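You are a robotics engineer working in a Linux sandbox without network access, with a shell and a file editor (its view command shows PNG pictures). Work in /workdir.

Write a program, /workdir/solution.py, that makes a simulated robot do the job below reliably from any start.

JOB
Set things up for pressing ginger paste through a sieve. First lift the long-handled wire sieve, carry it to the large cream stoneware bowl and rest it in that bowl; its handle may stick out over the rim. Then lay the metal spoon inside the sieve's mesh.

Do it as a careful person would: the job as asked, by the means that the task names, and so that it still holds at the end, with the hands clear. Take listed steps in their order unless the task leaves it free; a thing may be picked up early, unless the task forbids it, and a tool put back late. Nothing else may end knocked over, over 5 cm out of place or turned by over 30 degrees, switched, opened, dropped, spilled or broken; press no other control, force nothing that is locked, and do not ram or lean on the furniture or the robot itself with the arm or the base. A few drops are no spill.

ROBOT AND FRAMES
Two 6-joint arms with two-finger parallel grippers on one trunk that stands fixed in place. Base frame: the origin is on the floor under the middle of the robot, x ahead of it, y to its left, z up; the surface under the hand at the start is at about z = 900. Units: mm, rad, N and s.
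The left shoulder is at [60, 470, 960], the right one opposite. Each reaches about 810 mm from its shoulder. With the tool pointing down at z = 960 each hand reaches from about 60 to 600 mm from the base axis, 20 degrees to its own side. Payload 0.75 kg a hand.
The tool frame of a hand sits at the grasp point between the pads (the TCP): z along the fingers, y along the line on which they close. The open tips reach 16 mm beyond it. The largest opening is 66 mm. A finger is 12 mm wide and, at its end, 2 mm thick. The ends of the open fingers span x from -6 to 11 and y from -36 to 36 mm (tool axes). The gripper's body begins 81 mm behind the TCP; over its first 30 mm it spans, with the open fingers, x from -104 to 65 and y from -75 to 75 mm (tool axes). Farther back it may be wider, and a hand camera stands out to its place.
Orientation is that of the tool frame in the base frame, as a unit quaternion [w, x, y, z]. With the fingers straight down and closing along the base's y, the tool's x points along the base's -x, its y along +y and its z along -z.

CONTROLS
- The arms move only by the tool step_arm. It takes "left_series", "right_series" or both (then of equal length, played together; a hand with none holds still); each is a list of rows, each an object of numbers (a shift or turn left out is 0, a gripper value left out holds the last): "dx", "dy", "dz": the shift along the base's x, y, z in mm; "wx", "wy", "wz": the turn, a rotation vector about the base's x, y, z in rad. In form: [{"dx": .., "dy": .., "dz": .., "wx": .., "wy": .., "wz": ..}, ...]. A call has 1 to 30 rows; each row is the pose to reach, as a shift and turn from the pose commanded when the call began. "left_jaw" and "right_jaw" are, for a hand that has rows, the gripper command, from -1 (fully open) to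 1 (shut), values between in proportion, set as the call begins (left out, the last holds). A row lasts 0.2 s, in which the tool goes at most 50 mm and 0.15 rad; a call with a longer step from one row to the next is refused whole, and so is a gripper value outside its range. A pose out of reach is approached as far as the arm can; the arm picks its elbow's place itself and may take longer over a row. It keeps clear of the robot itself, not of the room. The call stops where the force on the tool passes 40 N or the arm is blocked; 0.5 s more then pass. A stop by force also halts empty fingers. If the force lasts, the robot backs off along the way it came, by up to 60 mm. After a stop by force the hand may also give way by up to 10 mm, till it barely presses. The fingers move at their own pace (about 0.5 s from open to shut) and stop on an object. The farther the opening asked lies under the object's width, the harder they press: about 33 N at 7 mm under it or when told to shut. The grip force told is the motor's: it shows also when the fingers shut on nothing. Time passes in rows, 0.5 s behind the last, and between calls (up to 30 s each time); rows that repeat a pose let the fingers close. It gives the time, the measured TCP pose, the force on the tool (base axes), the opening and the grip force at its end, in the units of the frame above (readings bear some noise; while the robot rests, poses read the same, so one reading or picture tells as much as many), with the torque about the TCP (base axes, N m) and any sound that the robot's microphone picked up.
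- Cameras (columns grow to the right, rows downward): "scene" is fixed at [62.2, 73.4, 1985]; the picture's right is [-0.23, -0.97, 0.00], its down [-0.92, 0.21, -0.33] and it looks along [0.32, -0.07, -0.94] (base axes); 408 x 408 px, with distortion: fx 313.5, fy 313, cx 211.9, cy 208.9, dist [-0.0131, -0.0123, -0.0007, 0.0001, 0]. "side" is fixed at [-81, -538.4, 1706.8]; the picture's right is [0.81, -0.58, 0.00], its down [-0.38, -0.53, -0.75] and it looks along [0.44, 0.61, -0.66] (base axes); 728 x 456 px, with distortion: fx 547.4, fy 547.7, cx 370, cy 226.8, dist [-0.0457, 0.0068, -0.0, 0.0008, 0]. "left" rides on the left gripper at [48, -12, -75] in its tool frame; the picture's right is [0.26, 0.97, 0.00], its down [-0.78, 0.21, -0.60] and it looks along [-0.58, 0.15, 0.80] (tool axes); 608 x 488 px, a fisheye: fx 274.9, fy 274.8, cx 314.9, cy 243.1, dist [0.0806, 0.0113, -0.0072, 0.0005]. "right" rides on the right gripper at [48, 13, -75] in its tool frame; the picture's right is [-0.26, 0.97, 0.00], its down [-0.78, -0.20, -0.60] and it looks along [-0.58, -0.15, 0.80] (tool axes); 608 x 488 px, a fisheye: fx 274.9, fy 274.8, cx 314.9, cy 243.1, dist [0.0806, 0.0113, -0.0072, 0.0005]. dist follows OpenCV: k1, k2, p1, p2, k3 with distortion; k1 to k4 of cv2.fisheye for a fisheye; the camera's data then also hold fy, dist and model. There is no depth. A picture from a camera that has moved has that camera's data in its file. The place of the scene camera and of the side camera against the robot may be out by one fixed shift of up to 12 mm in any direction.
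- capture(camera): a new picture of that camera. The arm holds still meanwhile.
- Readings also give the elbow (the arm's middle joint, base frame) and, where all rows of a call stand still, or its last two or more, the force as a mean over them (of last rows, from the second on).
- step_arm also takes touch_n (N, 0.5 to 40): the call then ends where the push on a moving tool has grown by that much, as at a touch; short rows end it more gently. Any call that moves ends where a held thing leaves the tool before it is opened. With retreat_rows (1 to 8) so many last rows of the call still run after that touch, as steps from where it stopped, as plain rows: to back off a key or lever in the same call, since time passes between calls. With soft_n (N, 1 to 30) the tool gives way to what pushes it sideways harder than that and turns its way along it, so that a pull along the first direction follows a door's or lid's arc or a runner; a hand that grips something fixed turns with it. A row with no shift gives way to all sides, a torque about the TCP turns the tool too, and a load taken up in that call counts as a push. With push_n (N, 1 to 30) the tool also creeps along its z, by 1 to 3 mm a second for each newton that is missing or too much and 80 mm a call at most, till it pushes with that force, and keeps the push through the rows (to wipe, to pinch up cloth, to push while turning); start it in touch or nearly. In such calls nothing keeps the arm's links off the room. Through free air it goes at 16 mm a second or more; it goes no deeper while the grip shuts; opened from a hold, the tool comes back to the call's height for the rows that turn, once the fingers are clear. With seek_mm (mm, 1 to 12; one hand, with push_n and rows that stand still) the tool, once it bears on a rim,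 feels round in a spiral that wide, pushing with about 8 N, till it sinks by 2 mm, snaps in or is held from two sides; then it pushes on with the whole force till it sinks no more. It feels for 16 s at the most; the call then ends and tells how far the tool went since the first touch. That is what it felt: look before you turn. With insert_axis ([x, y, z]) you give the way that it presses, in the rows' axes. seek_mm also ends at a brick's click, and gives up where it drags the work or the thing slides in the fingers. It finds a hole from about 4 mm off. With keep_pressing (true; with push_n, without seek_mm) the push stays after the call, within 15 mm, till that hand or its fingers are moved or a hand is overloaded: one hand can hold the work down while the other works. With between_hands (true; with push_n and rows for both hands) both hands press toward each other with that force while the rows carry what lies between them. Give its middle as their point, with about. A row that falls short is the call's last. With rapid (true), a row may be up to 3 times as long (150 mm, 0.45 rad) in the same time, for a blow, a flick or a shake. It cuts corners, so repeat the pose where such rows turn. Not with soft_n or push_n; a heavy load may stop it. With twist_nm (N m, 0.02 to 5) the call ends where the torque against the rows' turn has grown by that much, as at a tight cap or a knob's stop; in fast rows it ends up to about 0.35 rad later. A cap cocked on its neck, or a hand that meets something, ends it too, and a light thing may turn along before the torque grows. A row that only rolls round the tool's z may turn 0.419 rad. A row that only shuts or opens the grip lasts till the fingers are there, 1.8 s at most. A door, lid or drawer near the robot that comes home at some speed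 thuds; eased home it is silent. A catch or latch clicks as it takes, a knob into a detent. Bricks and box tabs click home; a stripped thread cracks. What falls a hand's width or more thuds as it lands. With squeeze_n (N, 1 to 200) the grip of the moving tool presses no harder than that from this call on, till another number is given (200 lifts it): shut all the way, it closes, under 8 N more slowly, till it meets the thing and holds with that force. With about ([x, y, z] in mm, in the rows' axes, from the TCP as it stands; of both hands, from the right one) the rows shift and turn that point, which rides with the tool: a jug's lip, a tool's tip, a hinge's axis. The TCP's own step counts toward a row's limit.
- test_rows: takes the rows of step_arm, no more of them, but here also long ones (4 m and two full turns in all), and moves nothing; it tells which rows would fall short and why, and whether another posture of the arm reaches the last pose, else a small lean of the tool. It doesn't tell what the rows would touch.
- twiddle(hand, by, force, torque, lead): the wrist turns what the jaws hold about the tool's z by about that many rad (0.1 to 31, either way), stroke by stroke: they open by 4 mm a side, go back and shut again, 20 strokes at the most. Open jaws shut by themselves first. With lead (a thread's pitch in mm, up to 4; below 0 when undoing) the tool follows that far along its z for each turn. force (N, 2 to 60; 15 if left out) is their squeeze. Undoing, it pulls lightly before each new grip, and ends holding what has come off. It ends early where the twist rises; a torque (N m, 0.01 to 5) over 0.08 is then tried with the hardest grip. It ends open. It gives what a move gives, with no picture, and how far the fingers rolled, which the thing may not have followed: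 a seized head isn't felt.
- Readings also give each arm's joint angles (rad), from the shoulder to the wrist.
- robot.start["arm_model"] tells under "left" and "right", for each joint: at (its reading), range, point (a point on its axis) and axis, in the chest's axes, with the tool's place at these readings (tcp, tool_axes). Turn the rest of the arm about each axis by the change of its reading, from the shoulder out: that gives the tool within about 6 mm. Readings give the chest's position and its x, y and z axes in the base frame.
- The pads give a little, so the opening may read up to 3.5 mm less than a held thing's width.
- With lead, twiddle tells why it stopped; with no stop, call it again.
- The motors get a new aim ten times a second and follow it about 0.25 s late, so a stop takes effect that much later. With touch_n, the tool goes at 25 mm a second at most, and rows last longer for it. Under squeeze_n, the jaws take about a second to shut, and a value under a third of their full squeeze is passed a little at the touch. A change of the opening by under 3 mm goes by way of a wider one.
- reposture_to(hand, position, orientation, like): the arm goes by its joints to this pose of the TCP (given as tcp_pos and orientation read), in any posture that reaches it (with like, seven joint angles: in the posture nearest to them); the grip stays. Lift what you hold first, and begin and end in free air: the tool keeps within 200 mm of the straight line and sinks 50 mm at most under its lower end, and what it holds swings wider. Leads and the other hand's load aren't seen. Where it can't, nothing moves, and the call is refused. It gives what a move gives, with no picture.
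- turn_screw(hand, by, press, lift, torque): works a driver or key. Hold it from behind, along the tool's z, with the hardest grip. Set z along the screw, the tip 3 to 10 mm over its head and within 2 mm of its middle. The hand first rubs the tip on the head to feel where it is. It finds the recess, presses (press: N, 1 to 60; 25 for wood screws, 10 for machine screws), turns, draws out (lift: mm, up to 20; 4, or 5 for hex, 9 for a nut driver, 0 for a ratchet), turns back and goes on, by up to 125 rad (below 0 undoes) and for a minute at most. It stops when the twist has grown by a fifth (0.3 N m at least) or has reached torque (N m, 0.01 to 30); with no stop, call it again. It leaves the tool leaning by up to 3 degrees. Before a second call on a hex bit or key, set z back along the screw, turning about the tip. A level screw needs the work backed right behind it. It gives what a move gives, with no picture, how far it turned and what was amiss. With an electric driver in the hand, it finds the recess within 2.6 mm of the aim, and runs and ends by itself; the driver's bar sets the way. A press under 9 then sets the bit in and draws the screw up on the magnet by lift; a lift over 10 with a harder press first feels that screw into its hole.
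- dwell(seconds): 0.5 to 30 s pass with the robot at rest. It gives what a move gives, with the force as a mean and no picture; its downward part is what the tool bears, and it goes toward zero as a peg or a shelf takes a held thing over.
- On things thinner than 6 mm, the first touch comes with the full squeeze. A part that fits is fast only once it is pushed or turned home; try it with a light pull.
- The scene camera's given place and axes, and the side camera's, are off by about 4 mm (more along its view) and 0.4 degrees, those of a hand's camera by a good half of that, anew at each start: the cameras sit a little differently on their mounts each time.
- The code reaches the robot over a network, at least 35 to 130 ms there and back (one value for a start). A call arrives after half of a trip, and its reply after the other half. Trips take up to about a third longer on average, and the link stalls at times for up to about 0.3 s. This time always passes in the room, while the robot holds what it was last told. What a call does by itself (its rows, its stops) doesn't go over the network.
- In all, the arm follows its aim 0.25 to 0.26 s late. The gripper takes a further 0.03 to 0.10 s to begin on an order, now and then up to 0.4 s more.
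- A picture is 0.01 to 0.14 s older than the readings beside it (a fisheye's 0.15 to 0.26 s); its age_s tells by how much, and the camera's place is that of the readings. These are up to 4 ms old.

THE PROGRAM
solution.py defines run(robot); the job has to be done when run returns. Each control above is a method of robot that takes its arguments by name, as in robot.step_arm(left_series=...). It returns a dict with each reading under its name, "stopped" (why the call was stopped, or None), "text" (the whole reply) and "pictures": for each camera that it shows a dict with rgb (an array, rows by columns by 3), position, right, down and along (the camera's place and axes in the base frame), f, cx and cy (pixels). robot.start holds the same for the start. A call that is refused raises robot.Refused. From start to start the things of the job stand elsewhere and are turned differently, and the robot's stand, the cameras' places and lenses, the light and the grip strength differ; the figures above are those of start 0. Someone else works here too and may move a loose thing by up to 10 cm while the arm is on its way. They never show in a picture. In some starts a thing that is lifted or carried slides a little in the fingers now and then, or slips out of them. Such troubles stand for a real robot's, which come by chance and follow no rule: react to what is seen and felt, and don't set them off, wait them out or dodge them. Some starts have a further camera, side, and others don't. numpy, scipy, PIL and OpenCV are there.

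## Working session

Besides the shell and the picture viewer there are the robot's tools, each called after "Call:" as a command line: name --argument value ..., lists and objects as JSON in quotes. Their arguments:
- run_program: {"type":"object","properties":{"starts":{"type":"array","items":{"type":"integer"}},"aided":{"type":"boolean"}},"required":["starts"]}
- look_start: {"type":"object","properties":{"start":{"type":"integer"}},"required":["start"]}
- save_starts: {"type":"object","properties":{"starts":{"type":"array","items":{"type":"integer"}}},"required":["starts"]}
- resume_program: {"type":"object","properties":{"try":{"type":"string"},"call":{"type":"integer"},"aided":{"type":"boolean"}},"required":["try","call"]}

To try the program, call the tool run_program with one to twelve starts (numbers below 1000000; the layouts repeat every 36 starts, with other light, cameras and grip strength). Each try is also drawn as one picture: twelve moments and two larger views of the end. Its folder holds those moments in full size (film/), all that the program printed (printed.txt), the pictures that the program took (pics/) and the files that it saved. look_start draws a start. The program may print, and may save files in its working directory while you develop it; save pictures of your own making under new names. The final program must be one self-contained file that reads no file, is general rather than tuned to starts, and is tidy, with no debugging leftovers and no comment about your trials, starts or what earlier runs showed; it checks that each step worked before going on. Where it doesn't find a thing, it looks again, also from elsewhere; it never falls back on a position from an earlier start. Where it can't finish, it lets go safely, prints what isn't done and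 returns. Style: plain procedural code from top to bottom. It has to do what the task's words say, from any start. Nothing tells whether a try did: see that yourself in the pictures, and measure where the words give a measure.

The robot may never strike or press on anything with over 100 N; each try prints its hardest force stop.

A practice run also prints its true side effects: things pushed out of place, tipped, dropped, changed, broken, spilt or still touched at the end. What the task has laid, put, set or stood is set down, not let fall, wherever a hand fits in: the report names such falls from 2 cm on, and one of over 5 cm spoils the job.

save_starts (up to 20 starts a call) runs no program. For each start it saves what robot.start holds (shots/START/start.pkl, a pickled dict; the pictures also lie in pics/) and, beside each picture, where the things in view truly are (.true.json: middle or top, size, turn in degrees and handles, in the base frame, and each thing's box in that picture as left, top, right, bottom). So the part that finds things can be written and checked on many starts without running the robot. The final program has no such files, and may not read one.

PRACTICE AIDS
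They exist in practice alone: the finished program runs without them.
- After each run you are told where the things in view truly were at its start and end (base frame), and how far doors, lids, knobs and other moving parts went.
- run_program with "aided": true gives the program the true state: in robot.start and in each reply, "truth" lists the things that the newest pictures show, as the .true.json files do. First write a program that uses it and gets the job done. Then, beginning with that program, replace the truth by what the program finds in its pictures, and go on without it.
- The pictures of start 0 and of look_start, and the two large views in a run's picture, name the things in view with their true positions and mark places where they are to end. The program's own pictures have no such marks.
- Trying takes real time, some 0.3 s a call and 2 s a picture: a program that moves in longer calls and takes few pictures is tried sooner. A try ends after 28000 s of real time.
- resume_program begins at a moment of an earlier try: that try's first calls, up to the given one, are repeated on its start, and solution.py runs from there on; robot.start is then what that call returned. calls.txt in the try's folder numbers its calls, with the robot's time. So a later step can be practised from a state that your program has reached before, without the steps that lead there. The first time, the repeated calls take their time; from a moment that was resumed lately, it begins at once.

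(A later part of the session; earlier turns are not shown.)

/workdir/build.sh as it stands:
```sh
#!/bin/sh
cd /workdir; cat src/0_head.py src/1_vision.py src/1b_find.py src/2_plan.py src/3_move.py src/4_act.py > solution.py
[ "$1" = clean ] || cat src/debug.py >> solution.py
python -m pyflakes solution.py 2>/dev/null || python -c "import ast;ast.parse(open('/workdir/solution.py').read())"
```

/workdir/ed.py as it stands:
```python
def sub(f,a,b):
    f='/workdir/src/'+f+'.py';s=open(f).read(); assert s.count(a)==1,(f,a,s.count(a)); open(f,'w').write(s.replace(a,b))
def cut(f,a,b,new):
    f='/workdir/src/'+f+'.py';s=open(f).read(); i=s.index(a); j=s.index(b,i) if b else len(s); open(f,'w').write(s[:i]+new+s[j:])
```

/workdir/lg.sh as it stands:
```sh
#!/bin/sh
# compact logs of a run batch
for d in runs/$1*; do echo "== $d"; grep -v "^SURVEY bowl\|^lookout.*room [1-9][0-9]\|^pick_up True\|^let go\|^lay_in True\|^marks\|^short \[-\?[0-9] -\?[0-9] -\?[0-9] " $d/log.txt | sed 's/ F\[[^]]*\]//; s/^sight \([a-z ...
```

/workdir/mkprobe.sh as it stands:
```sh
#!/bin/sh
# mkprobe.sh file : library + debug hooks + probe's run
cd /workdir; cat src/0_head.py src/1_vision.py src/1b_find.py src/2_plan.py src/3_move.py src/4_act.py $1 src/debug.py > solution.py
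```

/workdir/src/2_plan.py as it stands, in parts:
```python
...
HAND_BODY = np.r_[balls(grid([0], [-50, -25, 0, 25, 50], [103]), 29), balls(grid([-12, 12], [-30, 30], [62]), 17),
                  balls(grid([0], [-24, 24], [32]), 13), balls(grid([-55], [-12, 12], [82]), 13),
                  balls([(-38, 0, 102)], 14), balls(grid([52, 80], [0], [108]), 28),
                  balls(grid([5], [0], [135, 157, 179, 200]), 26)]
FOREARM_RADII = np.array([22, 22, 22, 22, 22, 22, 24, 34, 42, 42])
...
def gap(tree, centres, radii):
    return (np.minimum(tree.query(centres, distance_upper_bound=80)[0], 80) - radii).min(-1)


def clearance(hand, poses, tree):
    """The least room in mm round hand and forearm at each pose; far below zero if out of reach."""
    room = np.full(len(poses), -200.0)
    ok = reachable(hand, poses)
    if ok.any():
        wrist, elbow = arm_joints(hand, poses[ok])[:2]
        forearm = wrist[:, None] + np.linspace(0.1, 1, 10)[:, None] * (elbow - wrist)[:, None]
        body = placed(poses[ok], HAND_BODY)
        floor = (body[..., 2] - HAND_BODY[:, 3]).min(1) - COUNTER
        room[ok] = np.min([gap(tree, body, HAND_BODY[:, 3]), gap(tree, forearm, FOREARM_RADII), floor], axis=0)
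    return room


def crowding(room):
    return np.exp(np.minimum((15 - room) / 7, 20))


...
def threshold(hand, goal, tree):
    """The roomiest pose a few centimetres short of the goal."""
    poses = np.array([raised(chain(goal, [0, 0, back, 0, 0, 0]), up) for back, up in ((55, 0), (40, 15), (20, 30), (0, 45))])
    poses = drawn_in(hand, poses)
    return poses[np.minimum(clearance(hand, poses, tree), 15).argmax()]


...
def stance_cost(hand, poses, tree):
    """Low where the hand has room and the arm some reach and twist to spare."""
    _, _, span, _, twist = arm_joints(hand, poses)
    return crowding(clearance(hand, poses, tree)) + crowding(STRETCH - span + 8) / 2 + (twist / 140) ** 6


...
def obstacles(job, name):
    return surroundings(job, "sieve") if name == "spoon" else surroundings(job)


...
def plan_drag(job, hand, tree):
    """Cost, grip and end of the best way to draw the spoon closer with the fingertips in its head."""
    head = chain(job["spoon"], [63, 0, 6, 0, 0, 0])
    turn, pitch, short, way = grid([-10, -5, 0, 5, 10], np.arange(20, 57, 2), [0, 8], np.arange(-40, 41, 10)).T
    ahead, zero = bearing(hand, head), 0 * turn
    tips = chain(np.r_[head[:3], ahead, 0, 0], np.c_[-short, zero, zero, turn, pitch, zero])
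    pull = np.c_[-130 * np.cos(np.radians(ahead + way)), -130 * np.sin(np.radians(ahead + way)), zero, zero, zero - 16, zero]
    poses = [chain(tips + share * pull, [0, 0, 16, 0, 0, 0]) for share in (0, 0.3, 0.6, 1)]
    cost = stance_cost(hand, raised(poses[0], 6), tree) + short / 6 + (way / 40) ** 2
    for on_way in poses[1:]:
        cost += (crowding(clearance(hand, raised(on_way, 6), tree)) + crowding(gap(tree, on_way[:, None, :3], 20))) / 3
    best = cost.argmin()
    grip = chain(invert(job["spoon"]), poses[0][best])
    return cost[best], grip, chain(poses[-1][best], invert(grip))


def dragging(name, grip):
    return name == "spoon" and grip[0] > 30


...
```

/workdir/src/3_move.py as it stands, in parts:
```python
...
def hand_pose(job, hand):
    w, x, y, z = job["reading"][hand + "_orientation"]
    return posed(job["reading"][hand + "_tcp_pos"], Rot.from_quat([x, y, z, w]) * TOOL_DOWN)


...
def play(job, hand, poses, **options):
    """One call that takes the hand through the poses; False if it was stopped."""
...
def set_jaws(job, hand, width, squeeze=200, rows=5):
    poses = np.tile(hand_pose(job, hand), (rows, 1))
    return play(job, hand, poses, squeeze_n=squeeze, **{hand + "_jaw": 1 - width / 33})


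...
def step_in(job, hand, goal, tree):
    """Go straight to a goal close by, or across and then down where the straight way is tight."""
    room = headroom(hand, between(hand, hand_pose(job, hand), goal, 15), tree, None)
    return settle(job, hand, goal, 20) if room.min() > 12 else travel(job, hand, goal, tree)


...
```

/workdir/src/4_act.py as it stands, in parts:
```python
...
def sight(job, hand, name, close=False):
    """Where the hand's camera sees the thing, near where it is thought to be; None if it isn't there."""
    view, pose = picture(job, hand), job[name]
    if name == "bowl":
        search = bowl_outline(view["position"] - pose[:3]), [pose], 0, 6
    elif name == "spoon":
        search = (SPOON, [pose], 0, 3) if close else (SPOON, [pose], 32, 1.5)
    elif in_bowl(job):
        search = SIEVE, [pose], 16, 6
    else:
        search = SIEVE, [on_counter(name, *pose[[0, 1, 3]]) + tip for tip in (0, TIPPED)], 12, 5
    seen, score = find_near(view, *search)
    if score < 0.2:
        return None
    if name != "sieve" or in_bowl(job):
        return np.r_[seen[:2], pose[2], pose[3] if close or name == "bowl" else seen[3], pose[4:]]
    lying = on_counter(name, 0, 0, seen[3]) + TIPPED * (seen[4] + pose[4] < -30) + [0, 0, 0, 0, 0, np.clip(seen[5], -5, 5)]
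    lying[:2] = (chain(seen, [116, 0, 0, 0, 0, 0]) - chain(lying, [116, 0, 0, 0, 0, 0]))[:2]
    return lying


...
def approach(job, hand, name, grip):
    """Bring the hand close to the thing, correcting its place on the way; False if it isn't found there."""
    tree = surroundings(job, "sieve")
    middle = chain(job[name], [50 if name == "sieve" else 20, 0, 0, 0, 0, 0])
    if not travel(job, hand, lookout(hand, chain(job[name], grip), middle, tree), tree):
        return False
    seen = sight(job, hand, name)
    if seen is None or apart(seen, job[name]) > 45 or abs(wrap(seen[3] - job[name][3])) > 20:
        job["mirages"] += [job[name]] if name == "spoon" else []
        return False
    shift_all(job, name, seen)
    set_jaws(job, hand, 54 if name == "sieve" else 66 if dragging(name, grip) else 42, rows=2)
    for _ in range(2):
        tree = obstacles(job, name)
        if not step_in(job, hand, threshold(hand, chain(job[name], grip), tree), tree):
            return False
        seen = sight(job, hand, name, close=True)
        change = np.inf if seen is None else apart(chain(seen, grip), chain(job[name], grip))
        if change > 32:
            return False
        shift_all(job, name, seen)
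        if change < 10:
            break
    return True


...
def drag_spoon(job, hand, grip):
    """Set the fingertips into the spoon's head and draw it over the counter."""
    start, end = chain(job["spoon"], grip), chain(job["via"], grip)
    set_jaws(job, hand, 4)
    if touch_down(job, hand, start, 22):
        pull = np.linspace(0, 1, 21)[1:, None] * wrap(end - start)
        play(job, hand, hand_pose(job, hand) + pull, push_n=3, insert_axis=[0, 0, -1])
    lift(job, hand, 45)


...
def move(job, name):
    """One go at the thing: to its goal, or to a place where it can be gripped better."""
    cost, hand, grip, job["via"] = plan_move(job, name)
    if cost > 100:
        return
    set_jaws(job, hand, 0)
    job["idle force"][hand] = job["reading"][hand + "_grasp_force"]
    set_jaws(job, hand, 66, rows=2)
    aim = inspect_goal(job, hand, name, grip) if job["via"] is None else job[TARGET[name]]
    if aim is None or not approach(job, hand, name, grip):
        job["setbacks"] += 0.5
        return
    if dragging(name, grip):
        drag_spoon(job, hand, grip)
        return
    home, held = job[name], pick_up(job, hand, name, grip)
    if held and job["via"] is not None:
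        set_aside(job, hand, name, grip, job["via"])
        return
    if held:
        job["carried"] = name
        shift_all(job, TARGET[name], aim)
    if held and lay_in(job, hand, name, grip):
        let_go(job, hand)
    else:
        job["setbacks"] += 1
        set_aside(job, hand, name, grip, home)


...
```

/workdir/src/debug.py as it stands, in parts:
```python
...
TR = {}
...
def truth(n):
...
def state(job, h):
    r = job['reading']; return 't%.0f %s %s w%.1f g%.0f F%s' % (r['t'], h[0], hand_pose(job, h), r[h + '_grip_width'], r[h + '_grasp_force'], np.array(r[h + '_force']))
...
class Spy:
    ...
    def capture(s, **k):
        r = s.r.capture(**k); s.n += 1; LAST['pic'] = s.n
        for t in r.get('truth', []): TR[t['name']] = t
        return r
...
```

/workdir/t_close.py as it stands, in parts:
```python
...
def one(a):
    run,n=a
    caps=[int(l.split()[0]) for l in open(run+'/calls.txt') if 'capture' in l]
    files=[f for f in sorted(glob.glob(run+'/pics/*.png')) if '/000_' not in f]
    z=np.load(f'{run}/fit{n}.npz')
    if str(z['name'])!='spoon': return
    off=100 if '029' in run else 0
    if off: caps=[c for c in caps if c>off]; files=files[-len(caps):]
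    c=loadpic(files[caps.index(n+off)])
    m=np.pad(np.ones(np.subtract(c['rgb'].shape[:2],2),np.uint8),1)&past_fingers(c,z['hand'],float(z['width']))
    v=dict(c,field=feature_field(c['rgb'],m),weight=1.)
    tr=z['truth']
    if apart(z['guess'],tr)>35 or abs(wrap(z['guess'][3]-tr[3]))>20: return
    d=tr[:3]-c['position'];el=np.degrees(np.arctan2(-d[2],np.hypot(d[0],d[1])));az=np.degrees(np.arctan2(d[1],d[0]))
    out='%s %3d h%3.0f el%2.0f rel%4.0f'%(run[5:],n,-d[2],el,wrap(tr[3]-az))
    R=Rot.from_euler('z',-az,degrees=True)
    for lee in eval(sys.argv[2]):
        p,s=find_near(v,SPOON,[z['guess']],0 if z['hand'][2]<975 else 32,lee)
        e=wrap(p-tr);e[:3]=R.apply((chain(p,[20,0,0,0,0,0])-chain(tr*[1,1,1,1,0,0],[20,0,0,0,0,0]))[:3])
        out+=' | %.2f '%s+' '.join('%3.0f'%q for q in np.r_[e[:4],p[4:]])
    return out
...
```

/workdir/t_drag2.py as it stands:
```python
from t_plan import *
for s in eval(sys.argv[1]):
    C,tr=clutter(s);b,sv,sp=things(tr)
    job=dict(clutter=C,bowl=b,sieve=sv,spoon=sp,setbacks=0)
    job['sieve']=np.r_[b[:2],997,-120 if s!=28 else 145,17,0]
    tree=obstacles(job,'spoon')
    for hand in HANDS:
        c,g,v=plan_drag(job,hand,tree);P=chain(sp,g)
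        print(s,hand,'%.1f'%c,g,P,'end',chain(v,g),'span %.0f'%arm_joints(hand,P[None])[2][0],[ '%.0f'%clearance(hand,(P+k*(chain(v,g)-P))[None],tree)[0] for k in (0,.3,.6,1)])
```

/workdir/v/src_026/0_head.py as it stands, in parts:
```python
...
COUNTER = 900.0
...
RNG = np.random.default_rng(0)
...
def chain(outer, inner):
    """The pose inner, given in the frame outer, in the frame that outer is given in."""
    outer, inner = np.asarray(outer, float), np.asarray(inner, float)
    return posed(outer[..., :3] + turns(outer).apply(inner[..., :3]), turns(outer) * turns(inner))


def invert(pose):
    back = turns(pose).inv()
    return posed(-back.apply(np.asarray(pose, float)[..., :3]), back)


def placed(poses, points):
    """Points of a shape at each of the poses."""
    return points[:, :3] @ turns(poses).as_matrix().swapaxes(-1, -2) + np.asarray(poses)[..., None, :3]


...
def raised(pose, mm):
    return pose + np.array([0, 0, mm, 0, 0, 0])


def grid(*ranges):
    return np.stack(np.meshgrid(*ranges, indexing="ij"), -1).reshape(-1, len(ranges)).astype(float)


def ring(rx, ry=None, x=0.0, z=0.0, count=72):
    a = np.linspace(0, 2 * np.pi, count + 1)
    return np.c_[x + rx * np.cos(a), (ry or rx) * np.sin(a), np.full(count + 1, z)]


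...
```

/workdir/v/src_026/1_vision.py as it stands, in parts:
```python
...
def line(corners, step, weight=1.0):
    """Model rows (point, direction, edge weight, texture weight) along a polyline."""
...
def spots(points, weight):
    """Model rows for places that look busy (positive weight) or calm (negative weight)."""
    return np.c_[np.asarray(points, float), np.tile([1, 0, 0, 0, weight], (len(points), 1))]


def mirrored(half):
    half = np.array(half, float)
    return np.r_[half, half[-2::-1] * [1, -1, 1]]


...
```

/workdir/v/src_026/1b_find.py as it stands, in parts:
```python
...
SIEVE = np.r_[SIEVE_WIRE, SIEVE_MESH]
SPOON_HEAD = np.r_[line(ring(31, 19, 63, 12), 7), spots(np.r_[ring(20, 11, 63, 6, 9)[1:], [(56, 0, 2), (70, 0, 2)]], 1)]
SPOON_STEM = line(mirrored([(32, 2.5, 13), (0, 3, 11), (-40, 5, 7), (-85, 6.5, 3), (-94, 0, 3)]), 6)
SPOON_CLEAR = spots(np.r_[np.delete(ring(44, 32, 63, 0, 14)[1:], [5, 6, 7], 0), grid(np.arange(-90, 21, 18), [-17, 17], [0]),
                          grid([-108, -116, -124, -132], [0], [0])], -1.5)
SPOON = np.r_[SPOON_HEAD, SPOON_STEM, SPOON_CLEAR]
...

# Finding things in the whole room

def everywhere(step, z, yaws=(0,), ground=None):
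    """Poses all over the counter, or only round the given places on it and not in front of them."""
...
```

View /workdir/v/a.png

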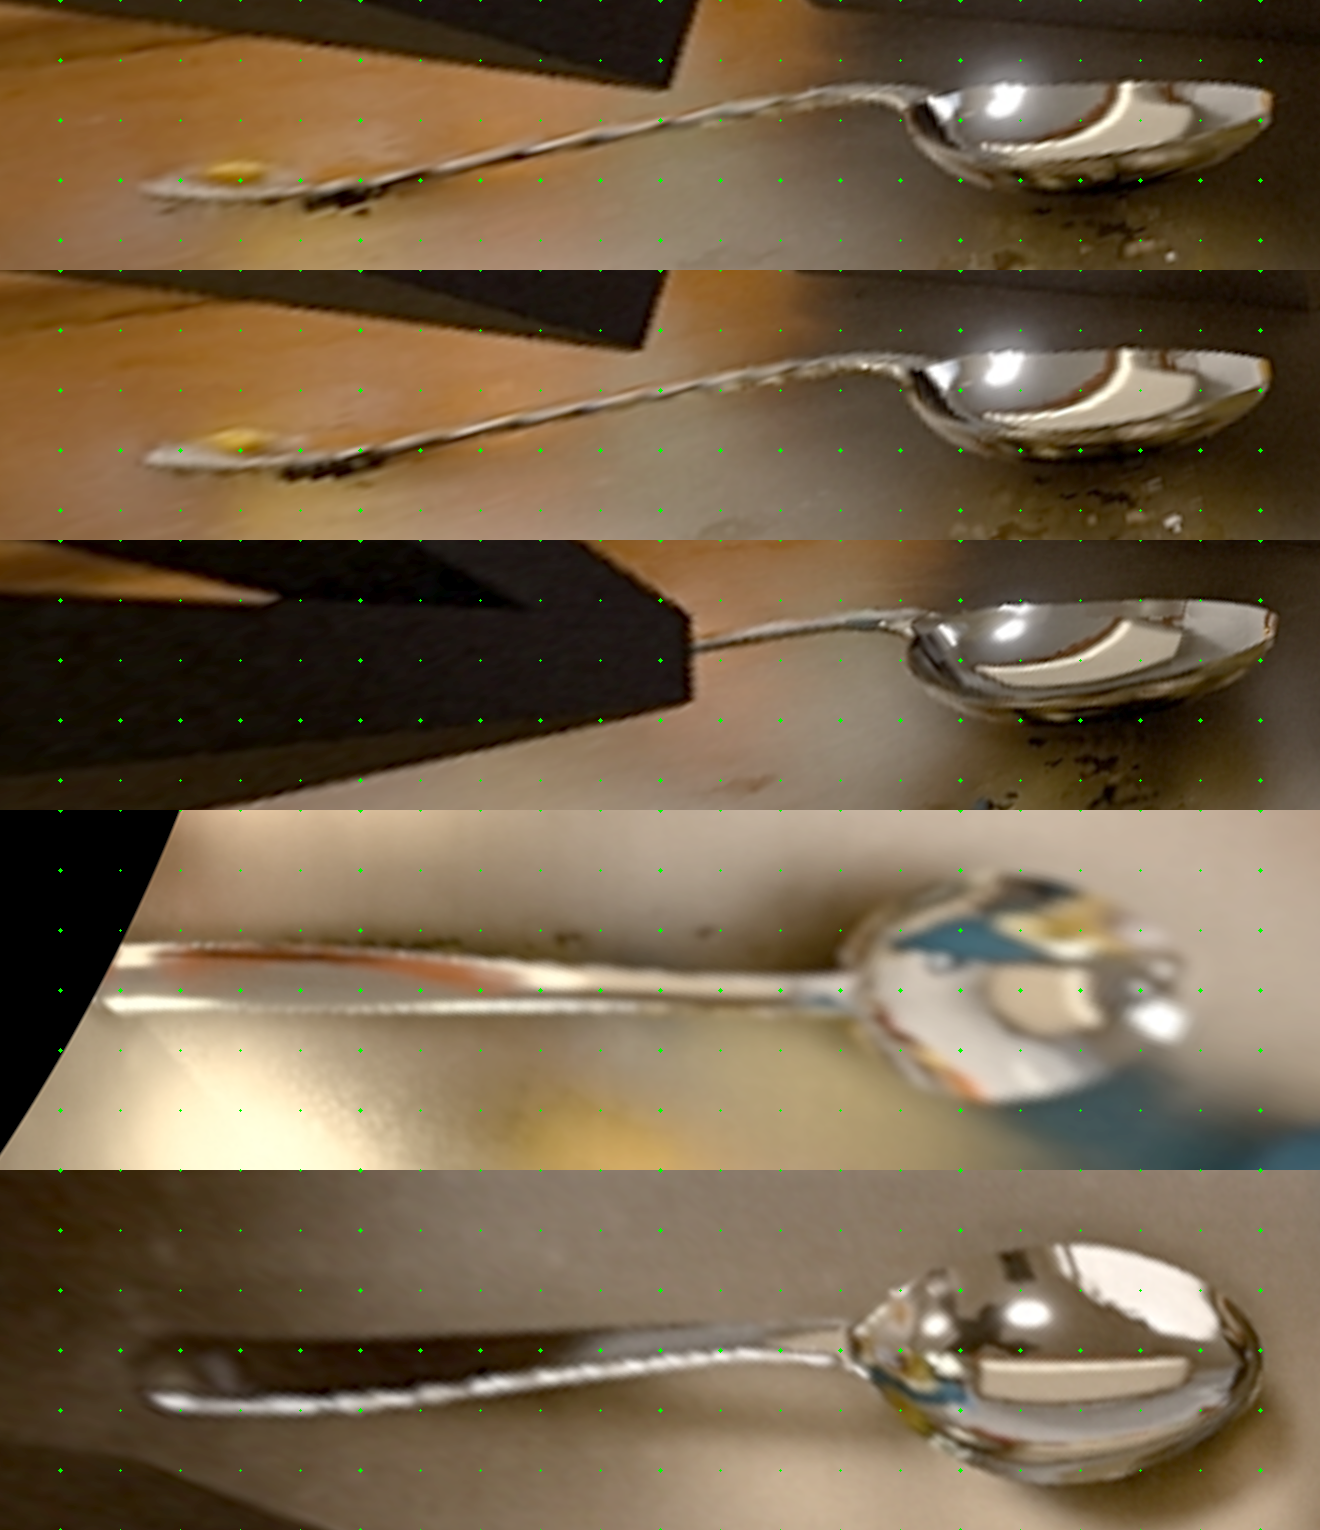

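```bash
cd /workdir; cat > /tmp/e3.py <<'E'
from ed import *
cut('1b_find','SPOON_HEAD =','SPOON_CLEAR =','''SPOON_GLINTS = spots(np.r_[ring(20, 11, 63, 6, 9)[1:], [(56, 0, 2), (70, 0, 2)]], 1)
SPOON_HEAD = np.r_[line(ring(31, 19.5, 63, 13), 7), SPOON_GLINTS]
SPOON_STEM = line(mirrored([(33, 2.8, 14), (22, 2.5, 16), (-8, 3.3, 11.5), (-38, 5, 5.5), (-60, 6, 2), (-86, 6, 1.5), (-94, 0, 2)]), 6)
''')
sub('1b_find','''

# Finding things in the whole room''','''

def spoon_outline(eye):
    """Model of the spoon seen from nearby, where the belly of its head shows under the rim."""
    belly = np.vstack([ring(31 * size, 19.5 * size, 63, 13 * size ** 2, 36) for size in np.arange(1, 0, -0.1)])
    sight_lines = (belly[:, :2] - eye[:2]) / (eye[2] - belly[:, 2:])
    edge = belly[cv2.convexHull(sight_lines.astype(np.float32), returnPoints=False)[:, 0]]
    return np.r_[line(np.r_[edge, edge[:1]], 6), SPOON_GLINTS, SPOON_STEM, SPOON_CLEAR]


# Finding things in the whole room''')
E
python /tmp/e3.py; sed -i "s/p,s=find_near(v,SPOON,/p,s=find_near(v,spoon_outline(chain(invert(z['guess']),np.r_[c['position'],0,0,0])[:3]),/" t_close.py;  OMP_NUM_THREADS=1 python t_close.py 025,026,029 "(1.5,4,10)" | head -66
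```

```text
025_start19  91 h162 el48 rel -25 | 0.45   9  -1   4  -2  10   2 | 0.45   7  -1   6  -2   8   3 | 0.45   5  -1   8  -2   7   2
025_start19  94 h 81 el49 rel -21 | 0.32  19  -3   0  -2   5  -1 | 0.32  20  -3  -1  -3   6  -1 | 0.32  21  -3  -1  -3   6  -1
025_start19 130 h122 el43 rel -12 | 0.44  15   2   2   1   5   0 | 0.44  22   1   0   1   4  -1 | 0.44  22   1  -1   1   4  -1
025_start19 134 h 82 el54 rel -29 | 0.26  10  -0   3  -1  10  -1 | 0.26  13  -1   2  -1   9   0 | 0.28  38  -6 -12  -0   5  -0
025_start20  76 h148 el44 rel-153 | 0.53   8   2   0   1  -1   2 | 0.53   7   2   2   1  -1   2 | 0.53   6   2   2   1  -1   2
025_start20  94 h140 el40 rel-133 | 0.45   7   1  -1   4  -3   4 | 0.46   9   1  -2   4  -3   4 | 0.46   8   0  -1   4  -3   4
025_start20  98 h 74 el34 rel-139 | 0.34   1  -0  -1   3   0  -9 | 0.33   1  -1  -2   3   0  -9 | 0.33   7  -3  -5   0   1  -7
025_start20 111 h141 el40 rel-133 | 0.46   8   1  -1   4  -2   6 | 0.47   4   3   3   2  -1   7 | 0.47   2   4   4   2  -1   7
025_start20 115 h 64 el30 rel-136 | 0.39  -4  -4   1   1  -2  -2 | 0.39  -4  -4   1   1  -2  -3 | 0.39   1  -9  -3  -1  -1  -2
025_start20 128 h139 el39 rel-133 | 0.46   8   0  -1   5  -3   5 | 0.46   9   0  -2   5  -3   5 | 0.46   8   0  -2   5  -3   4
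025_start20 131 h 76 el35 rel-139 | 0.32   2  -3  -2   5  -3  -5 | 0.32   8  -5  -5   4  -4  -1 | 0.34  11  -8  -8   2  -1  -4
025_start20 145 h141 el40 rel-131 | 0.44   7   1  -1   4  -3   4 | 0.45   8   1  -2   5  -3   4 | 0.45   8   1  -2   5  -3   4
025_start20 147 h 73 el30 rel-137 | 0.41  -1  -3  -1   0  -1  -3 | 0.41  -1  -4  -1  -0  -1  -3 | 0.41  -0  -4  -1  -0  -1  -3
025_start20 159 h139 el39 rel-132 | 0.44   7   1  -0   4  -3   6 | 0.45   3   3   3   3  -2   7 | 0.45   3   3   3   3  -2   7
025_start20 162 h 75 el34 rel-136 | 0.36   1  -2  -2   2  -0  -6 | 0.36   2  -2  -3   2  -1  -5 | 0.36   2  -2  -3   2  -1  -5
025_start20 166 h 68 el26 rel-131 | 0.34  -4 -10   0 -14   3  -2 | 0.35  14 -15  -8 -10   1   0 | 0.36  15 -16  -9 -10   1   1
025_start20 178 h141 el40 rel-133 | 0.43   7   2  -1   4  -3   3 | 0.43   7   2  -0   4  -3   3 | 0.43   6   2   0   4  -2   3
025_start20 182 h 71 el33 rel-138 | 0.38  -1  -4  -0  -4   2  -6 | 0.39  -0  -5  -2  -4   2  -5 | 0.39   0  -6  -2  -4   2  -5
025_start20 195 h140 el39 rel-133 | 0.44   5  -3  -1   4  -3   6 | 0.46  -3   0   5   1  -2   6 | 0.46  -5   1   7   1  -1   6
025_start20 198 h 74 el33 rel-140 | 0.32   1  -3  -1   3  -1  -5 | 0.34   5  -6  -4  -1  -0  -1 | 0.34   6  -6  -5  -1  -0  -1
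025_start20 201 h 73 el30 rel-137 | 0.35  -7  -2   1   2  -1  -6 | 0.35  -7  -2   2   2  -1  -6 | 0.36  16 -24 -16  -5  -0   0
025_start6  98 h137 el42 rel  56 | 0.39 -12  -3  -1  -7  -1  -0 | 0.42  -7  -3  -5  -4   3  -1 | 0.42  -5  -3  -7  -3   4  -1
025_start6 102 h 65 el26 rel  31 | 0.38   8  -2   4   1   6  -4 | 0.38   6  -2   6   0   6  -3 | 0.37   4  -2   6  -0   5  -3
025_start6 121 h130 el41 rel  34 | 0.49  -3   3   1  -3   3  -1 | 0.49  -3   3   1  -3   3  -1 | 0.49  -3   3   2  -3   3  -1
025_start6 124 h 66 el27 rel  31 | 0.38   5  -3   2  -0   6  -2 | 0.38   0  -3   4  -1   5  -2 | 0.38  -3  -3   5  -2   4  -1
025_start6 127 h 68 el30 rel  29 | 0.41   7  -2   2  -1   5  -1 | 0.41   7  -2   2  -1   5  -1 | 0.41   7  -2   2  -1   5  -1
025_start6 173 h132 el43 rel  42 | 0.47  -6   2   2  -2   5  -2 | 0.46  -7   2   4  -3   4  -2 | 0.46  -7   2   4  -3   4  -1
025_start6 176 h 70 el29 rel  37 | 0.36   5  -2   2  -1   6  -2 | 0.36   4  -2   3  -1   6  -1 | 0.36   4  -2   3  -1   6  -1
025_start6 179 h 70 el33 rel  39 | 0.35  13  -0  -1  -5   2   1 | 0.35  14  -1  -2  -5   3   1 | 0.36  18  -0  -4  -5   3   1
025_start7  71 h152 el46 rel-151 | 0.50  12  -3  -1   2  -3   1 | 0.50  13  -3  -2   2  -3   1 | 0.50  13  -3  -2   2  -3   0
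025_start7  73 h 97 el48 rel-146 | 0.38   8  -2  -2  -1  -5   3 | 0.38   9  -3  -3  -1  -5   3 | 0.38  24  -5 -15   4  -8   3
026_start119  85 h147 el49 rel  21 | 0.39  -3  -7  -0  -0   0  -4 | 0.40   3  -6  -4  -0   1  -4 | 0.41   5  -6  -6   0   3  -5
026_start119  90 h 94 el42 rel   4 | 0.42  -6  -8   1  -0   6  -2 | 0.43  -0  -8  -3  -1   2  -2 | 0.45  17  -8 -11  -1   3  -3
026_start119 127 h180 el45 rel  53 | 0.40  -5  -1   1   2   2  -7 | 0.40  -5  -0   1   2   1  -6 | 0.39 -13  -2   7   1   1  -5
026_start119 131 h 88 el42 rel  13 | 0.38  -5   7  -2  -0  -4  -3 | 0.42   9   8  -9  -0  -4  -2 | 0.44  18   9 -15  -0  -2  -3
026_start123 110 h115 el33 rel 130 | 0.43  -5  -0  -1   0   2  -0 | 0.44  -4  -0  -1   0   2   0 | 0.44  -4  -0  -1   0   2   0
026_start123 115 h 52 el17 rel 140 | 0.30  -7  11  -5   1   1   7 | 0.33   1  12  -8   2   2   2 | 0.36  12  21 -13   3   1  -0
026_start123 119 h 63 el21 rel 144 | 0.43 -10   4  -3   0   2   4 | 0.45  -7   6  -5   0   2   2 | 0.46  -6   8  -6   2   3   3
026_start123 147 h183 el46 rel-172 | 0.23  -3   0   1  -4   4   1 | 0.23  -1  -0  -1  -4   4   1 | 0.24   6  -1  -8  -3   3   2
026_start123 152 h 89 el42 rel-175 | 0.30   8  14  -1  -2   2  -0 | 0.31  10  14  -8  -1  -1   3 | 0.33  18  15 -16  -1  -2   3
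026_start123 157 h 84 el41 rel-170 | 0.30  12  15   0  -2   3  -0 | 0.30  25  17  -8  -2   2   0 | 0.31  34  18 -13  -1   1   2
026_start20  93 h152 el45 rel-168 | 0.51  11   2  -0   0  -2   1 | 0.51   8   2   3   0  -2   1 | 0.53  -1   3  12  -0  -2   2
026_start20  98 h 97 el46 rel-141 | 0.40   2  -2  -2   1  -3   3 | 0.41   3  -3  -4   1  -3   3 | 0.42   6  -6  -9   1  -3   4
026_start20 101 h 95 el43 rel-147 | 0.42   1  -2  -1  -3   1   2 | 0.46  13  -6 -12   0  -1   4 | 0.48  16  -7 -16   0  -1   5
029_start123  10 h115 el34 rel 114 | 0.45 -11  -3  -0   2   2   3 | 0.46  -4   1  -5   1   2   0 | 0.46  -4   1  -6   1   2   0
029_start123  14 h 53 el16 rel 128 | 0.44 -20   6  -2   4   3   7 | 0.44 -11   3  -4   3   3   6 | 0.46   1   9  -8  -2   2   6
029_start123  16 h 53 el15 rel 129 | 0.43 -26   0  -1   5   4   9 | 0.46 -14   1  -4   4   4   9 | 0.44  -4  10  -7   0   1   2
029_start123  39 h115 el33 rel 112 | 0.42  -8   1  -1   3   2  -4 | 0.45  -3   1  -4   2   1  -7 | 0.45  -2   2  -5   2   1  -7
029_start123  44 h 56 el17 rel 123 | 0.50 -20   4  -1   7   5   3 | 0.51 -18   5  -2   6   4   3 | 0.51 -17   5  -2   6   4   3
029_start123  47 h 54 el15 rel 124 | 0.49 -26   1  -0   7   4   1 | 0.51 -16   6  -3   6   4   0 | 0.51 -15   6  -4   5   3   0
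029_start123  70 h114 el33 rel 111 | 0.40  -8   2  -1   2   2  -6 | 0.43  -2   2  -5   0   1  -7 | 0.43   2   4  -8  -1   0  -7
029_start123  74 h 51 el16 rel 126 | 0.49 -21   1  -1   6   4   1 | 0.51 -15   5  -2   6   4   2 | 0.51 -14   5  -2   6   4   1
029_start123  97 h114 el33 rel 111 | 0.43  -9   2  -1   4   3  -5 | 0.46  -3   2  -5   2   2  -7 | 0.47   1   3  -7   1   1 -10
029_start123 101 h 52 el16 rel 123 | 0.49 -26   4   0   8   4   1 | 0.50 -18   5  -2   6   4   1 | 0.50 -18   5  -2   6   4   1
029_start123 103 h 54 el15 rel 124 | 0.49 -26   1  -0   8   4   1 | 0.50 -18   5  -2   6   4   1 | 0.50 -17   5  -3   6   4   1
029_start123 126 h115 el33 rel 112 | 0.42  -8  -1  -1   0   1  -5 | 0.44  -4   1  -4   4   3  -6 | 0.45  -2   2  -6   3   2  -6
029_start123 131 h 53 el16 rel 125 | 0.49 -19   4  -1   5   4   1 | 0.49 -16   5  -2   5   4   1 | 0.49 -16   5  -2   4   4   1
029_start123 134 h 54 el15 rel 126 | 0.48 -23   1  -1   5   4   1 | 0.49 -19   1  -3   5   4   0 | 0.49 -18   1  -3   5   4   0
029_start123 158 h114 el33 rel 114 | 0.41  -7  -2  -1   4   3  -6 | 0.44  -1   1  -5   1   1  -7 | 0.44   0   1  -6   1   1  -7
029_start123 162 h 52 el16 rel 128 | 0.49 -20  -0  -1   5   4   0 | 0.49 -18  -0  -2   5   4  -0 | 0.49 -14   2  -3   4   3  -0
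029_start123 165 h 58 el17 rel 131 | 0.46 -22   2  -1   5   4   0 | 0.47 -15   2  -3   3   3  -2 | 0.47 -14   2  -3   3   3  -2
029_start123 187 h114 el34 rel 109 | 0.39  -8   0  -1  -0   1  -5 | 0.42  -0   2  -5   1   1  -7 | 0.42   1   2  -6   1   1  -6
029_start123 191 h 52 el16 rel 128 | 0.47 -19  -0  -1   3   3   1 | 0.49 -12   4  -3   3   3  -1 | 0.49 -11   4  -4   3   3  -1
029_start123 193 h 55 el16 rel 129 | 0.48 -17   0  -2   3   3  -0 | 0.49 -14   2  -3   3   3  -1 | 0.49 -13   2  -3   3   3  -1
029_start123 215 h114 el33 rel 109 | 0.40  -7  -1  -2  -2  -1  -6 | 0.43  -1   2  -6   1   1  -6 | 0.43   0   2  -7   1   1  -7
029_start123 219 h 52 el16 rel 123 | 0.50 -25   3  -0   7   4   2 | 0.51 -18   4  -2   6   4   2 | 0.51 -18   4  -2   6   4   2
```

```bash
cd /workdir; cat > /tmp/e4.py <<'E'
from ed import *
sub('2_plan','''        body = placed(poses[ok], HAND_BODY)
        floor = (body[..., 2] - HAND_BODY[:, 3]).min(1) - COUNTER
        room[ok] = np.min([gap(tree, body, HAND_BODY[:, 3]), gap(tree, forearm, FOREARM_RADII), floor], axis=0)
''','''        body = placed(poses[ok], HAND_BODY)
        room[ok] = np.minimum(gap(tree, body, HAND_BODY[:, 3]), gap(tree, forearm, FOREARM_RADII))
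''')
sub('2_plan','''    turn, pitch, short, way = grid([-10, -5, 0, 5, 10], np.arange(20, 57, 2), [0, 8], np.arange(-40, 41, 10)).T''',
'''    turn, pitch, short, way = grid(np.arange(-15, 16, 5), np.arange(20, 57, 2), [-8, 0, 8], np.arange(-40, 41, 10)).T''')
sub('2_plan','''    cost = stance_cost(hand, raised(poses[0], 6), tree) + short / 6 + (way / 40) ** 2
    for on_way in poses[1:]:
        cost += (crowding(clearance(hand, raised(on_way, 6), tree)) + crowding(gap(tree, on_way[:, None, :3], 20))) / 3
''','''    cost = stance_cost(hand, poses[0], tree) + (pitch / 56) ** 8 + (short / 8) ** 2 + (way / 40) ** 2
    cost += job["setbacks"] * RNG.random(3)[(short // 8).astype(int)]
    for on_way in poses:
        cost += (crowding(clearance(hand, on_way, tree) - 8) + crowding(gap(tree, on_way[:, None, :3], 20))) / 3
''')
sub('4_act','''        search = (SPOON, [pose], 0, 3) if close else (SPOON, [pose], 32, 1.5)
''','''        search = spoon_outline(placed(invert(pose), view["position"][None])[0]), [pose], 0 if close else 32, 2
''')
sub('4_act','''    set_jaws(job, hand, 54 if name == "sieve" else 66 if dragging(name, grip) else 42, rows=2)
    for _ in range(2):
        tree = obstacles(job, name)
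        if not step_in(job, hand, threshold(hand, chain(job[name], grip), tree), tree):
            return False
''','''    set_jaws(job, hand, 54 if name == "sieve" else 4 if dragging(name, grip) else 42, rows=2)
    for _ in range(2):
        tree = obstacles(job, name)
        if not step_in(job, hand, threshold(hand, chain(job[name], grip), tree), tree):
            return False
        if dragging(name, grip):  # from so low down, the camera can't judge the range
            break
''')
sub('4_act','''    set_jaws(job, hand, 4)
    if touch_down''','''    job["setbacks"] += 0.5
    if touch_down''')
E
python /tmp/e4.py && ./build.sh && OMP_NUM_THREADS=1 python t_drag2.py "[15,22,28]" | grep right
```

```text
15 right 1.6 [ 64.  13.  15. -95.  56.   0.] [582.  43. 915.  60.  56.   0.] end [491. -46. 918.  60.  40.  -0.] span 578 ['37', '38', '38', '38']
22 right 0.7 [  69.   10.   17. -119.   48.    0.] [572.  19. 917.  44.  48.   0.] end [466. -51. 920.  44.  32.   0.] span 567 ['38', '38', '38', '30']
28 right 4.7 [ 75. -17.  15. 123.  56.   0.] [622.  23. 915.  36.  56.   0.] end [496.  -0. 918.  36.  40.   0.] span 586 ['29', '27', '29', '34']
```

Call:
resume_program --try "026_start123" --call 100 --aided true

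```text
start 123: the program ran to its end; ended at 841 s after 304 calls; force stops 1, the hardest at 40 N; side effects: china bowl was pushed out of place; picture: runs/030_start123/film.png
truly, at the start (base frame, mm): sieve middle [400.0, -180.0, 946.0], turned -90.0 degrees; stoneware mixing bowl middle [408.0, 153.0, 962.0], turned 91.0 degrees; spoon middle [646.0, 28.0, 909.0], turned 155.0 degrees; batter tub lid middle [473.0, -485.0, 1105.0], turned -90.0 degrees; batter tub middle [473.0, -485.0, 1003.0], turned -90.0 degrees; yellow citrus reamer middle [574.0, -287.0, 1030.0], turned -90.0 degrees; spare tub lid middle [627.0, -659.0, 1107.0], turned -90.0 degrees; juicer cup middle [566.0, -286.0, 961.0], turned -90.0 degrees; spare tub middle [627.0, -662.0, 1004.0], turned -90.0 degrees
truly, at the end (base frame, mm): sieve middle [380.0, 149.0, 989.0], turned -163.0 degrees; stoneware mixing bowl middle [459.0, 170.0, 962.0], turned 47.0 degrees; spoon middle [654.0, 34.0, 909.0], turned 138.0 degrees; batter tub lid middle [473.0, -485.0, 1105.0], turned -90.0 degrees; batter tub middle [473.0, -485.0, 1003.0], turned -90.0 degrees; spare tub lid middle [627.0, -659.0, 1107.0], turned -90.0 degrees; yellow citrus reamer middle [574.0, -287.0, 1030.0], turned -90.0 degrees
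truly, parts that move: hand soap pump slides from 0 (shut) to 12 (open) mm: -0 at the start, -0 to -0 on the way, -0 at the end; front lid clip turns from 0 (shut) to 110 (open) degrees: 0 at the start, 0 to 0 on the way, 0 at the end; left lid clip turns from 0 (shut) to 110 (open) degrees: 0 at the start, 0 to 0 on the way, 0 at the end
Not done: the spoon is not in the sieve; it did not work out in twelve goes
```

```bash
cd /workdir; ./lg.sh 030 | head -50
```

```text
== runs/030_start123
SURVEY spoon 0.61 [10 -7 -2 -0]
PLAN spoon cost 19.5 right [65 13 15 -99 56 0] via [561 -71 898 152 2 16]
  see spoon 0.43 err [-6 -9 -2 3 2 3] pic 10
touch True t225 r [576 33 912 59 57 -1] w3.2 g0 dz -3
dragged t233 r [492 -44 959 54 42 -1] w3.2 g0 spoon [648 29 900 152 -2 14]
SURVEY spoon 0.68 [8 -7 2 2]
PLAN spoon cost 19.4 right [65 13 15 -100 56 0] via [562 -70 897 153 3 16]
  see spoon 0.39 err [-4 -4 -3 -1 2 -18] pic 37
touch True t284 r [581 47 914 52 57 -0] w4.3 g0 dz -1
dragged t291 r [493 -38 958 54 42 -0] w4.3 g0 spoon [649 32 900 148 -2 17]
short [4 3 -10 -1 -1 0] of [493 -38 1180 56 53 -4]
SURVEY spoon 0.65 [4 -6 -2 2]
PLAN spoon cost 20.9 right [64 21 15 -87 56 0] via [560 -66 899 146 -1 16]
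  see spoon 0.41 err [-10 -9 -1 -2 4 -22] pic 63
touch True t339 r [575 44 912 59 57 0] w3.2 g0 dz -3
dragged t346 r [489 -40 958 59 42 0] w3.1 g0 spoon [650 32 900 148 -2 17]
SURVEY spoon 0.62 [5 -6 -1 2]
PLAN spoon cost 21.2 right [65 21 15 -92 56 0] via [561 -67 897 146 1 16]
  see spoon 0.40 err [-9 -4 -2 -4 4 -21] pic 88
touch True t393 r [576 52 914 52 58 0] w3.1 g0 dz -0
dragged t401 r [490 -35 958 54 42 0] w3.1 g0 spoon [649 29 900 143 -2 17]
SURVEY spoon 0.62 [10 -10 -2 2]
PLAN spoon cost 23.1 right [63 21 15 -87 56 -0] via [564 -73 899 141 -1 16]
  see spoon 0.38 err [-9 -6 -1 -8 1 -22] pic 113
short [-0 -0 -10 0 -1 -0] of [558 28 952 48 56 -0]
touch True t447 r [580 56 934 46 57 2] w4.3 g0 dz 19
dragged t454 r [489 -33 959 54 41 0] w4.3 g0 spoon [649 29 900 143 -2 17]
SURVEY spoon 0.62 [10 -10 -1 2]
PLAN spoon cost 23.5 right [64 21 15 -88 56 -0] via [564 -73 899 142 -1 16]
  see spoon 0.40 err [-9 -6 -1 -8 1 -22] pic 138
touch True t506 r [584 52 934 44 57 2] w4.3 g0 dz 19
dragged t513 r [484 -30 958 53 41 1] w4.3 g0 spoon [649 29 900 143 -2 17]
SURVEY spoon 0.58 [11 -10 -2 2]
PLAN spoon cost 23.7 right [63 21 15 -87 56 -0] via [565 -73 899 141 -1 16]
  see spoon 0.40 err [-9 -6 -1 -10 0 -23] pic 166
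route room 8 top 1175
STOP t560 r [561 32 974 42 58 3] w3.4 g0 goal [558 30 952 46 56 -0] (right hand): the force on the tool passed its limit at 40
short [3 1 21 -4 2 3] of [558 30 952 46 56 -0]
SURVEY spoon 0.59 [10 -10 -2 2]
PLAN spoon cost 22.6 right [63 21 15 -87 56 0] via [565 -73 899 141 -1 16]
  see spoon 0.41 err [-9 -8 -1 -8 1 -23] pic 185
touch True t605 r [581 52 934 47 57 1] w4.3 g0 dz 20
dragged t613 r [485 -33 958 54 41 1] w4.3 g0 spoon [649 29 900 143 -2 17]
SURVEY spoon 0.53 [11 -10 -3 2]
PLAN spoon cost 25.4 right [63 21 15 -86 56 0] via [582 -87 899 140 -1 16]
  see spoon 0.41 err [-9 -5 -1 -9 0 -23] pic 211
touch True t664 r [583 56 934 45 57 2] w3.2 g0 dz 19
dragged t671 r [505 -46 958 53 42 2] w3.2 g0 spoon [649 29 900 143 -2 17]
SURVEY spoon 0.50 [10 -9 -3 2]
```

```bash
cd /workdir; sed -n 108,126p runs/030_start123/calls.txt; cat > p6.py <<'E'
def run(robot):
    job={'robot':robot,'reading':robot.start};h='right'
    def peekb(tag):
        robot.capture(camera=h);robot.capture(camera='scene');robot.capture(camera='side');print(tag,state(job,h),'bowl',truth('bowl')[:2],TR['stoneware mixing bowl']['tilt'],'sieve',truth('sieve'),'spoon',truth('spoon'))
    peekb('start')
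    for k in range(4):
        play(job,h,hand_pose(job,h)+np.linspace(0,1,7)[1:,None]*[-20,-20,0,0,-3,0],push_n=3,insert_axis=[0,0,-1]);peekb(k)
E
./mkprobe.sh p6.py
```

```text
108 209.8 s step_arm
109 210.8 s step_arm
110 210.9 s capture
111 212.9 s step_arm
112 214.7 s step_arm
113 215.8 s step_arm
114 216.8 s step_arm
115 218.4 s step_arm
116 219.5 s step_arm
117 221.5 s step_arm
118 223.5 s step_arm
119 225.4 s step_arm
120 230.0 s step_arm
121 231.6 s step_arm
122 233.1 s step_arm
123 233.2 s capture
124 237.8 s step_arm
125 239.1 s step_arm
126 240.3 s step_arm
```

Call:
resume_program --try "030_start123" --call 119 --aided true

```text
start 123: the program ran to its end; ended at 234 s after 19 calls; force stops 0; side effects: none; picture: runs/031_start123/film.png
truly, at the start (base frame, mm): sieve middle [400.0, -180.0, 946.0], turned -90.0 degrees; stoneware mixing bowl middle [408.0, 153.0, 962.0], turned 91.0 degrees; spoon middle [646.0, 28.0, 909.0], turned 155.0 degrees; batter tub lid middle [473.0, -485.0, 1105.0], turned -90.0 degrees; batter tub middle [473.0, -485.0, 1003.0], turned -90.0 degrees; yellow citrus reamer middle [574.0, -287.0, 1030.0], turned -90.0 degrees; spare tub lid middle [627.0, -659.0, 1107.0], turned -90.0 degrees; juicer cup middle [566.0, -286.0, 961.0], turned -90.0 degrees; spare tub middle [627.0, -662.0, 1004.0], turned -90.0 degrees
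truly, at the end (base frame, mm): sieve middle [367.0, 81.0, 989.0], turned -117.0 degrees; stoneware mixing bowl middle [408.0, 153.0, 962.0], turned 92.0 degrees; spoon middle [648.0, 29.0, 909.0], turned 152.0 degrees; ginger paste jar middle [694.0, -203.0, 962.0], turned -70.0 degrees; juicer cup middle [566.0, -286.0, 961.0], turned -90.0 degrees; hand soap bottle middle [733.0, -140.0, 986.0], turned -65.0 degrees; gold jar lid middle [694.0, -203.0, 1022.0], turned -70.0 degrees; yellow citrus reamer middle [574.0, -287.0, 1030.0], turned -90.0 degrees; hand soap pump middle [725.0, -136.0, 1091.0], slid to -0.0 (shut 0.0, open 12.0); loaf tin middle [710.0, 200.0, 935.0], turned -6.0 degrees; steel milk jug middle [669.0, -336.0, 947.0], turned -150.0 degrees; front lid clip middle [788.0, -216.0, 1100.0], turned to 0.0 degrees (shut 0.0, open 110.0); brown sugar bag middle [844.0, -209.0, 992.0], turned -83.0 degrees; left lid clip middle [841.0, -119.0, 1100.0], turned to 0.0 degrees (shut 0.0, open 110.0); tall food box middle [852.0, -208.0, 1007.0], turned -83.0 degrees; blue cleaning cloth middle [845.0, -214.0, 1121.0], its own corners [[876.0, -132.0, 1129.0], [880.0, -136.0, 1128.0], [797.0, -145.0, 1122.0], [800.0, -143.0, 1123.0]], 18% lying open
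truly, parts that move: hand soap pump slides from 0 (shut) to 12 (open) mm: -0 at the start, -0 to -0 on the way, -0 at the end; front lid clip turns from 0 (shut) to 110 (open) degrees: 0 at the start, 0 to 0 on the way, 0 at the end; left lid clip turns from 0 (shut) to 110 (open) degrees: 0 at the start, 0 to 0 on the way, 0 at the end
start t225 r [576.  33. 912.  59.  57.  -0.] w3.2 g0 F[-2. -2.  8.] bowl [408. 153.] 0 sieve [ 398.  146.  996. -116.   16.    3.] spoon [648.  29. 900. 152.  -2.  14.]
0 t228 r [558.  16. 913.  59.  55.  -0.] w3.1 g0 F[11. 11.  4.] bowl [408. 153.] 0 sieve [ 398.  146.  996. -116.   16.    3.] spoon [648.  29. 900. 152.  -2.  14.]
1 t230 r [538.  -2. 913.  60.  53.  -1.] w3.1 g0 F[18. 14.  6.] bowl [408. 153.] 0 sieve [ 398.  146.  996. -116.   16.    3.] spoon [648.  29. 900. 152.  -2.  14.]
2 t232 r [519. -22. 914.  59.  49.  -1.] w3.1 g0 F[16. 14.  7.] bowl [408. 153.] 0 sieve [ 398.  146.  996. -116.   16.    3.] spoon [648.  29. 900. 152.  -2.  14.]
3 t234 r [500. -41. 914.  60.  47.  -1.] w2.9 g0 F[17. 16.  8.] bowl [408. 153.] 0 sieve [ 398.  146.  996. -116.   16.    3.] spoon [648.  29. 900. 152.  -2.  14.]
```

```bash
cd /workdir; python - <<'E'
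import cv2,numpy as np,glob
fs=sorted(glob.glob('runs/031_start123/pics/*.png'))[-15:]
rows=[]
for k in (0,1,4):
    h,a,b=[cv2.imread(f) for f in fs[3*k:3*k+3]]
    h=(255*(h/255.)**.7).astype(np.uint8)
    rows.append(np.hstack([cv2.resize(h[40:400,90:540],(500,400)),cv2.resize(a[90:290,40:290],(500,400),interpolation=cv2.INTER_CUBIC),cv2.resize(b[120:360,310:610],(500,400),interpolation=cv2.INTER_CUBIC)]))
cv2.imwrite('v/a.png',np.vstack(rows))
E
```

```text
(no output)
```

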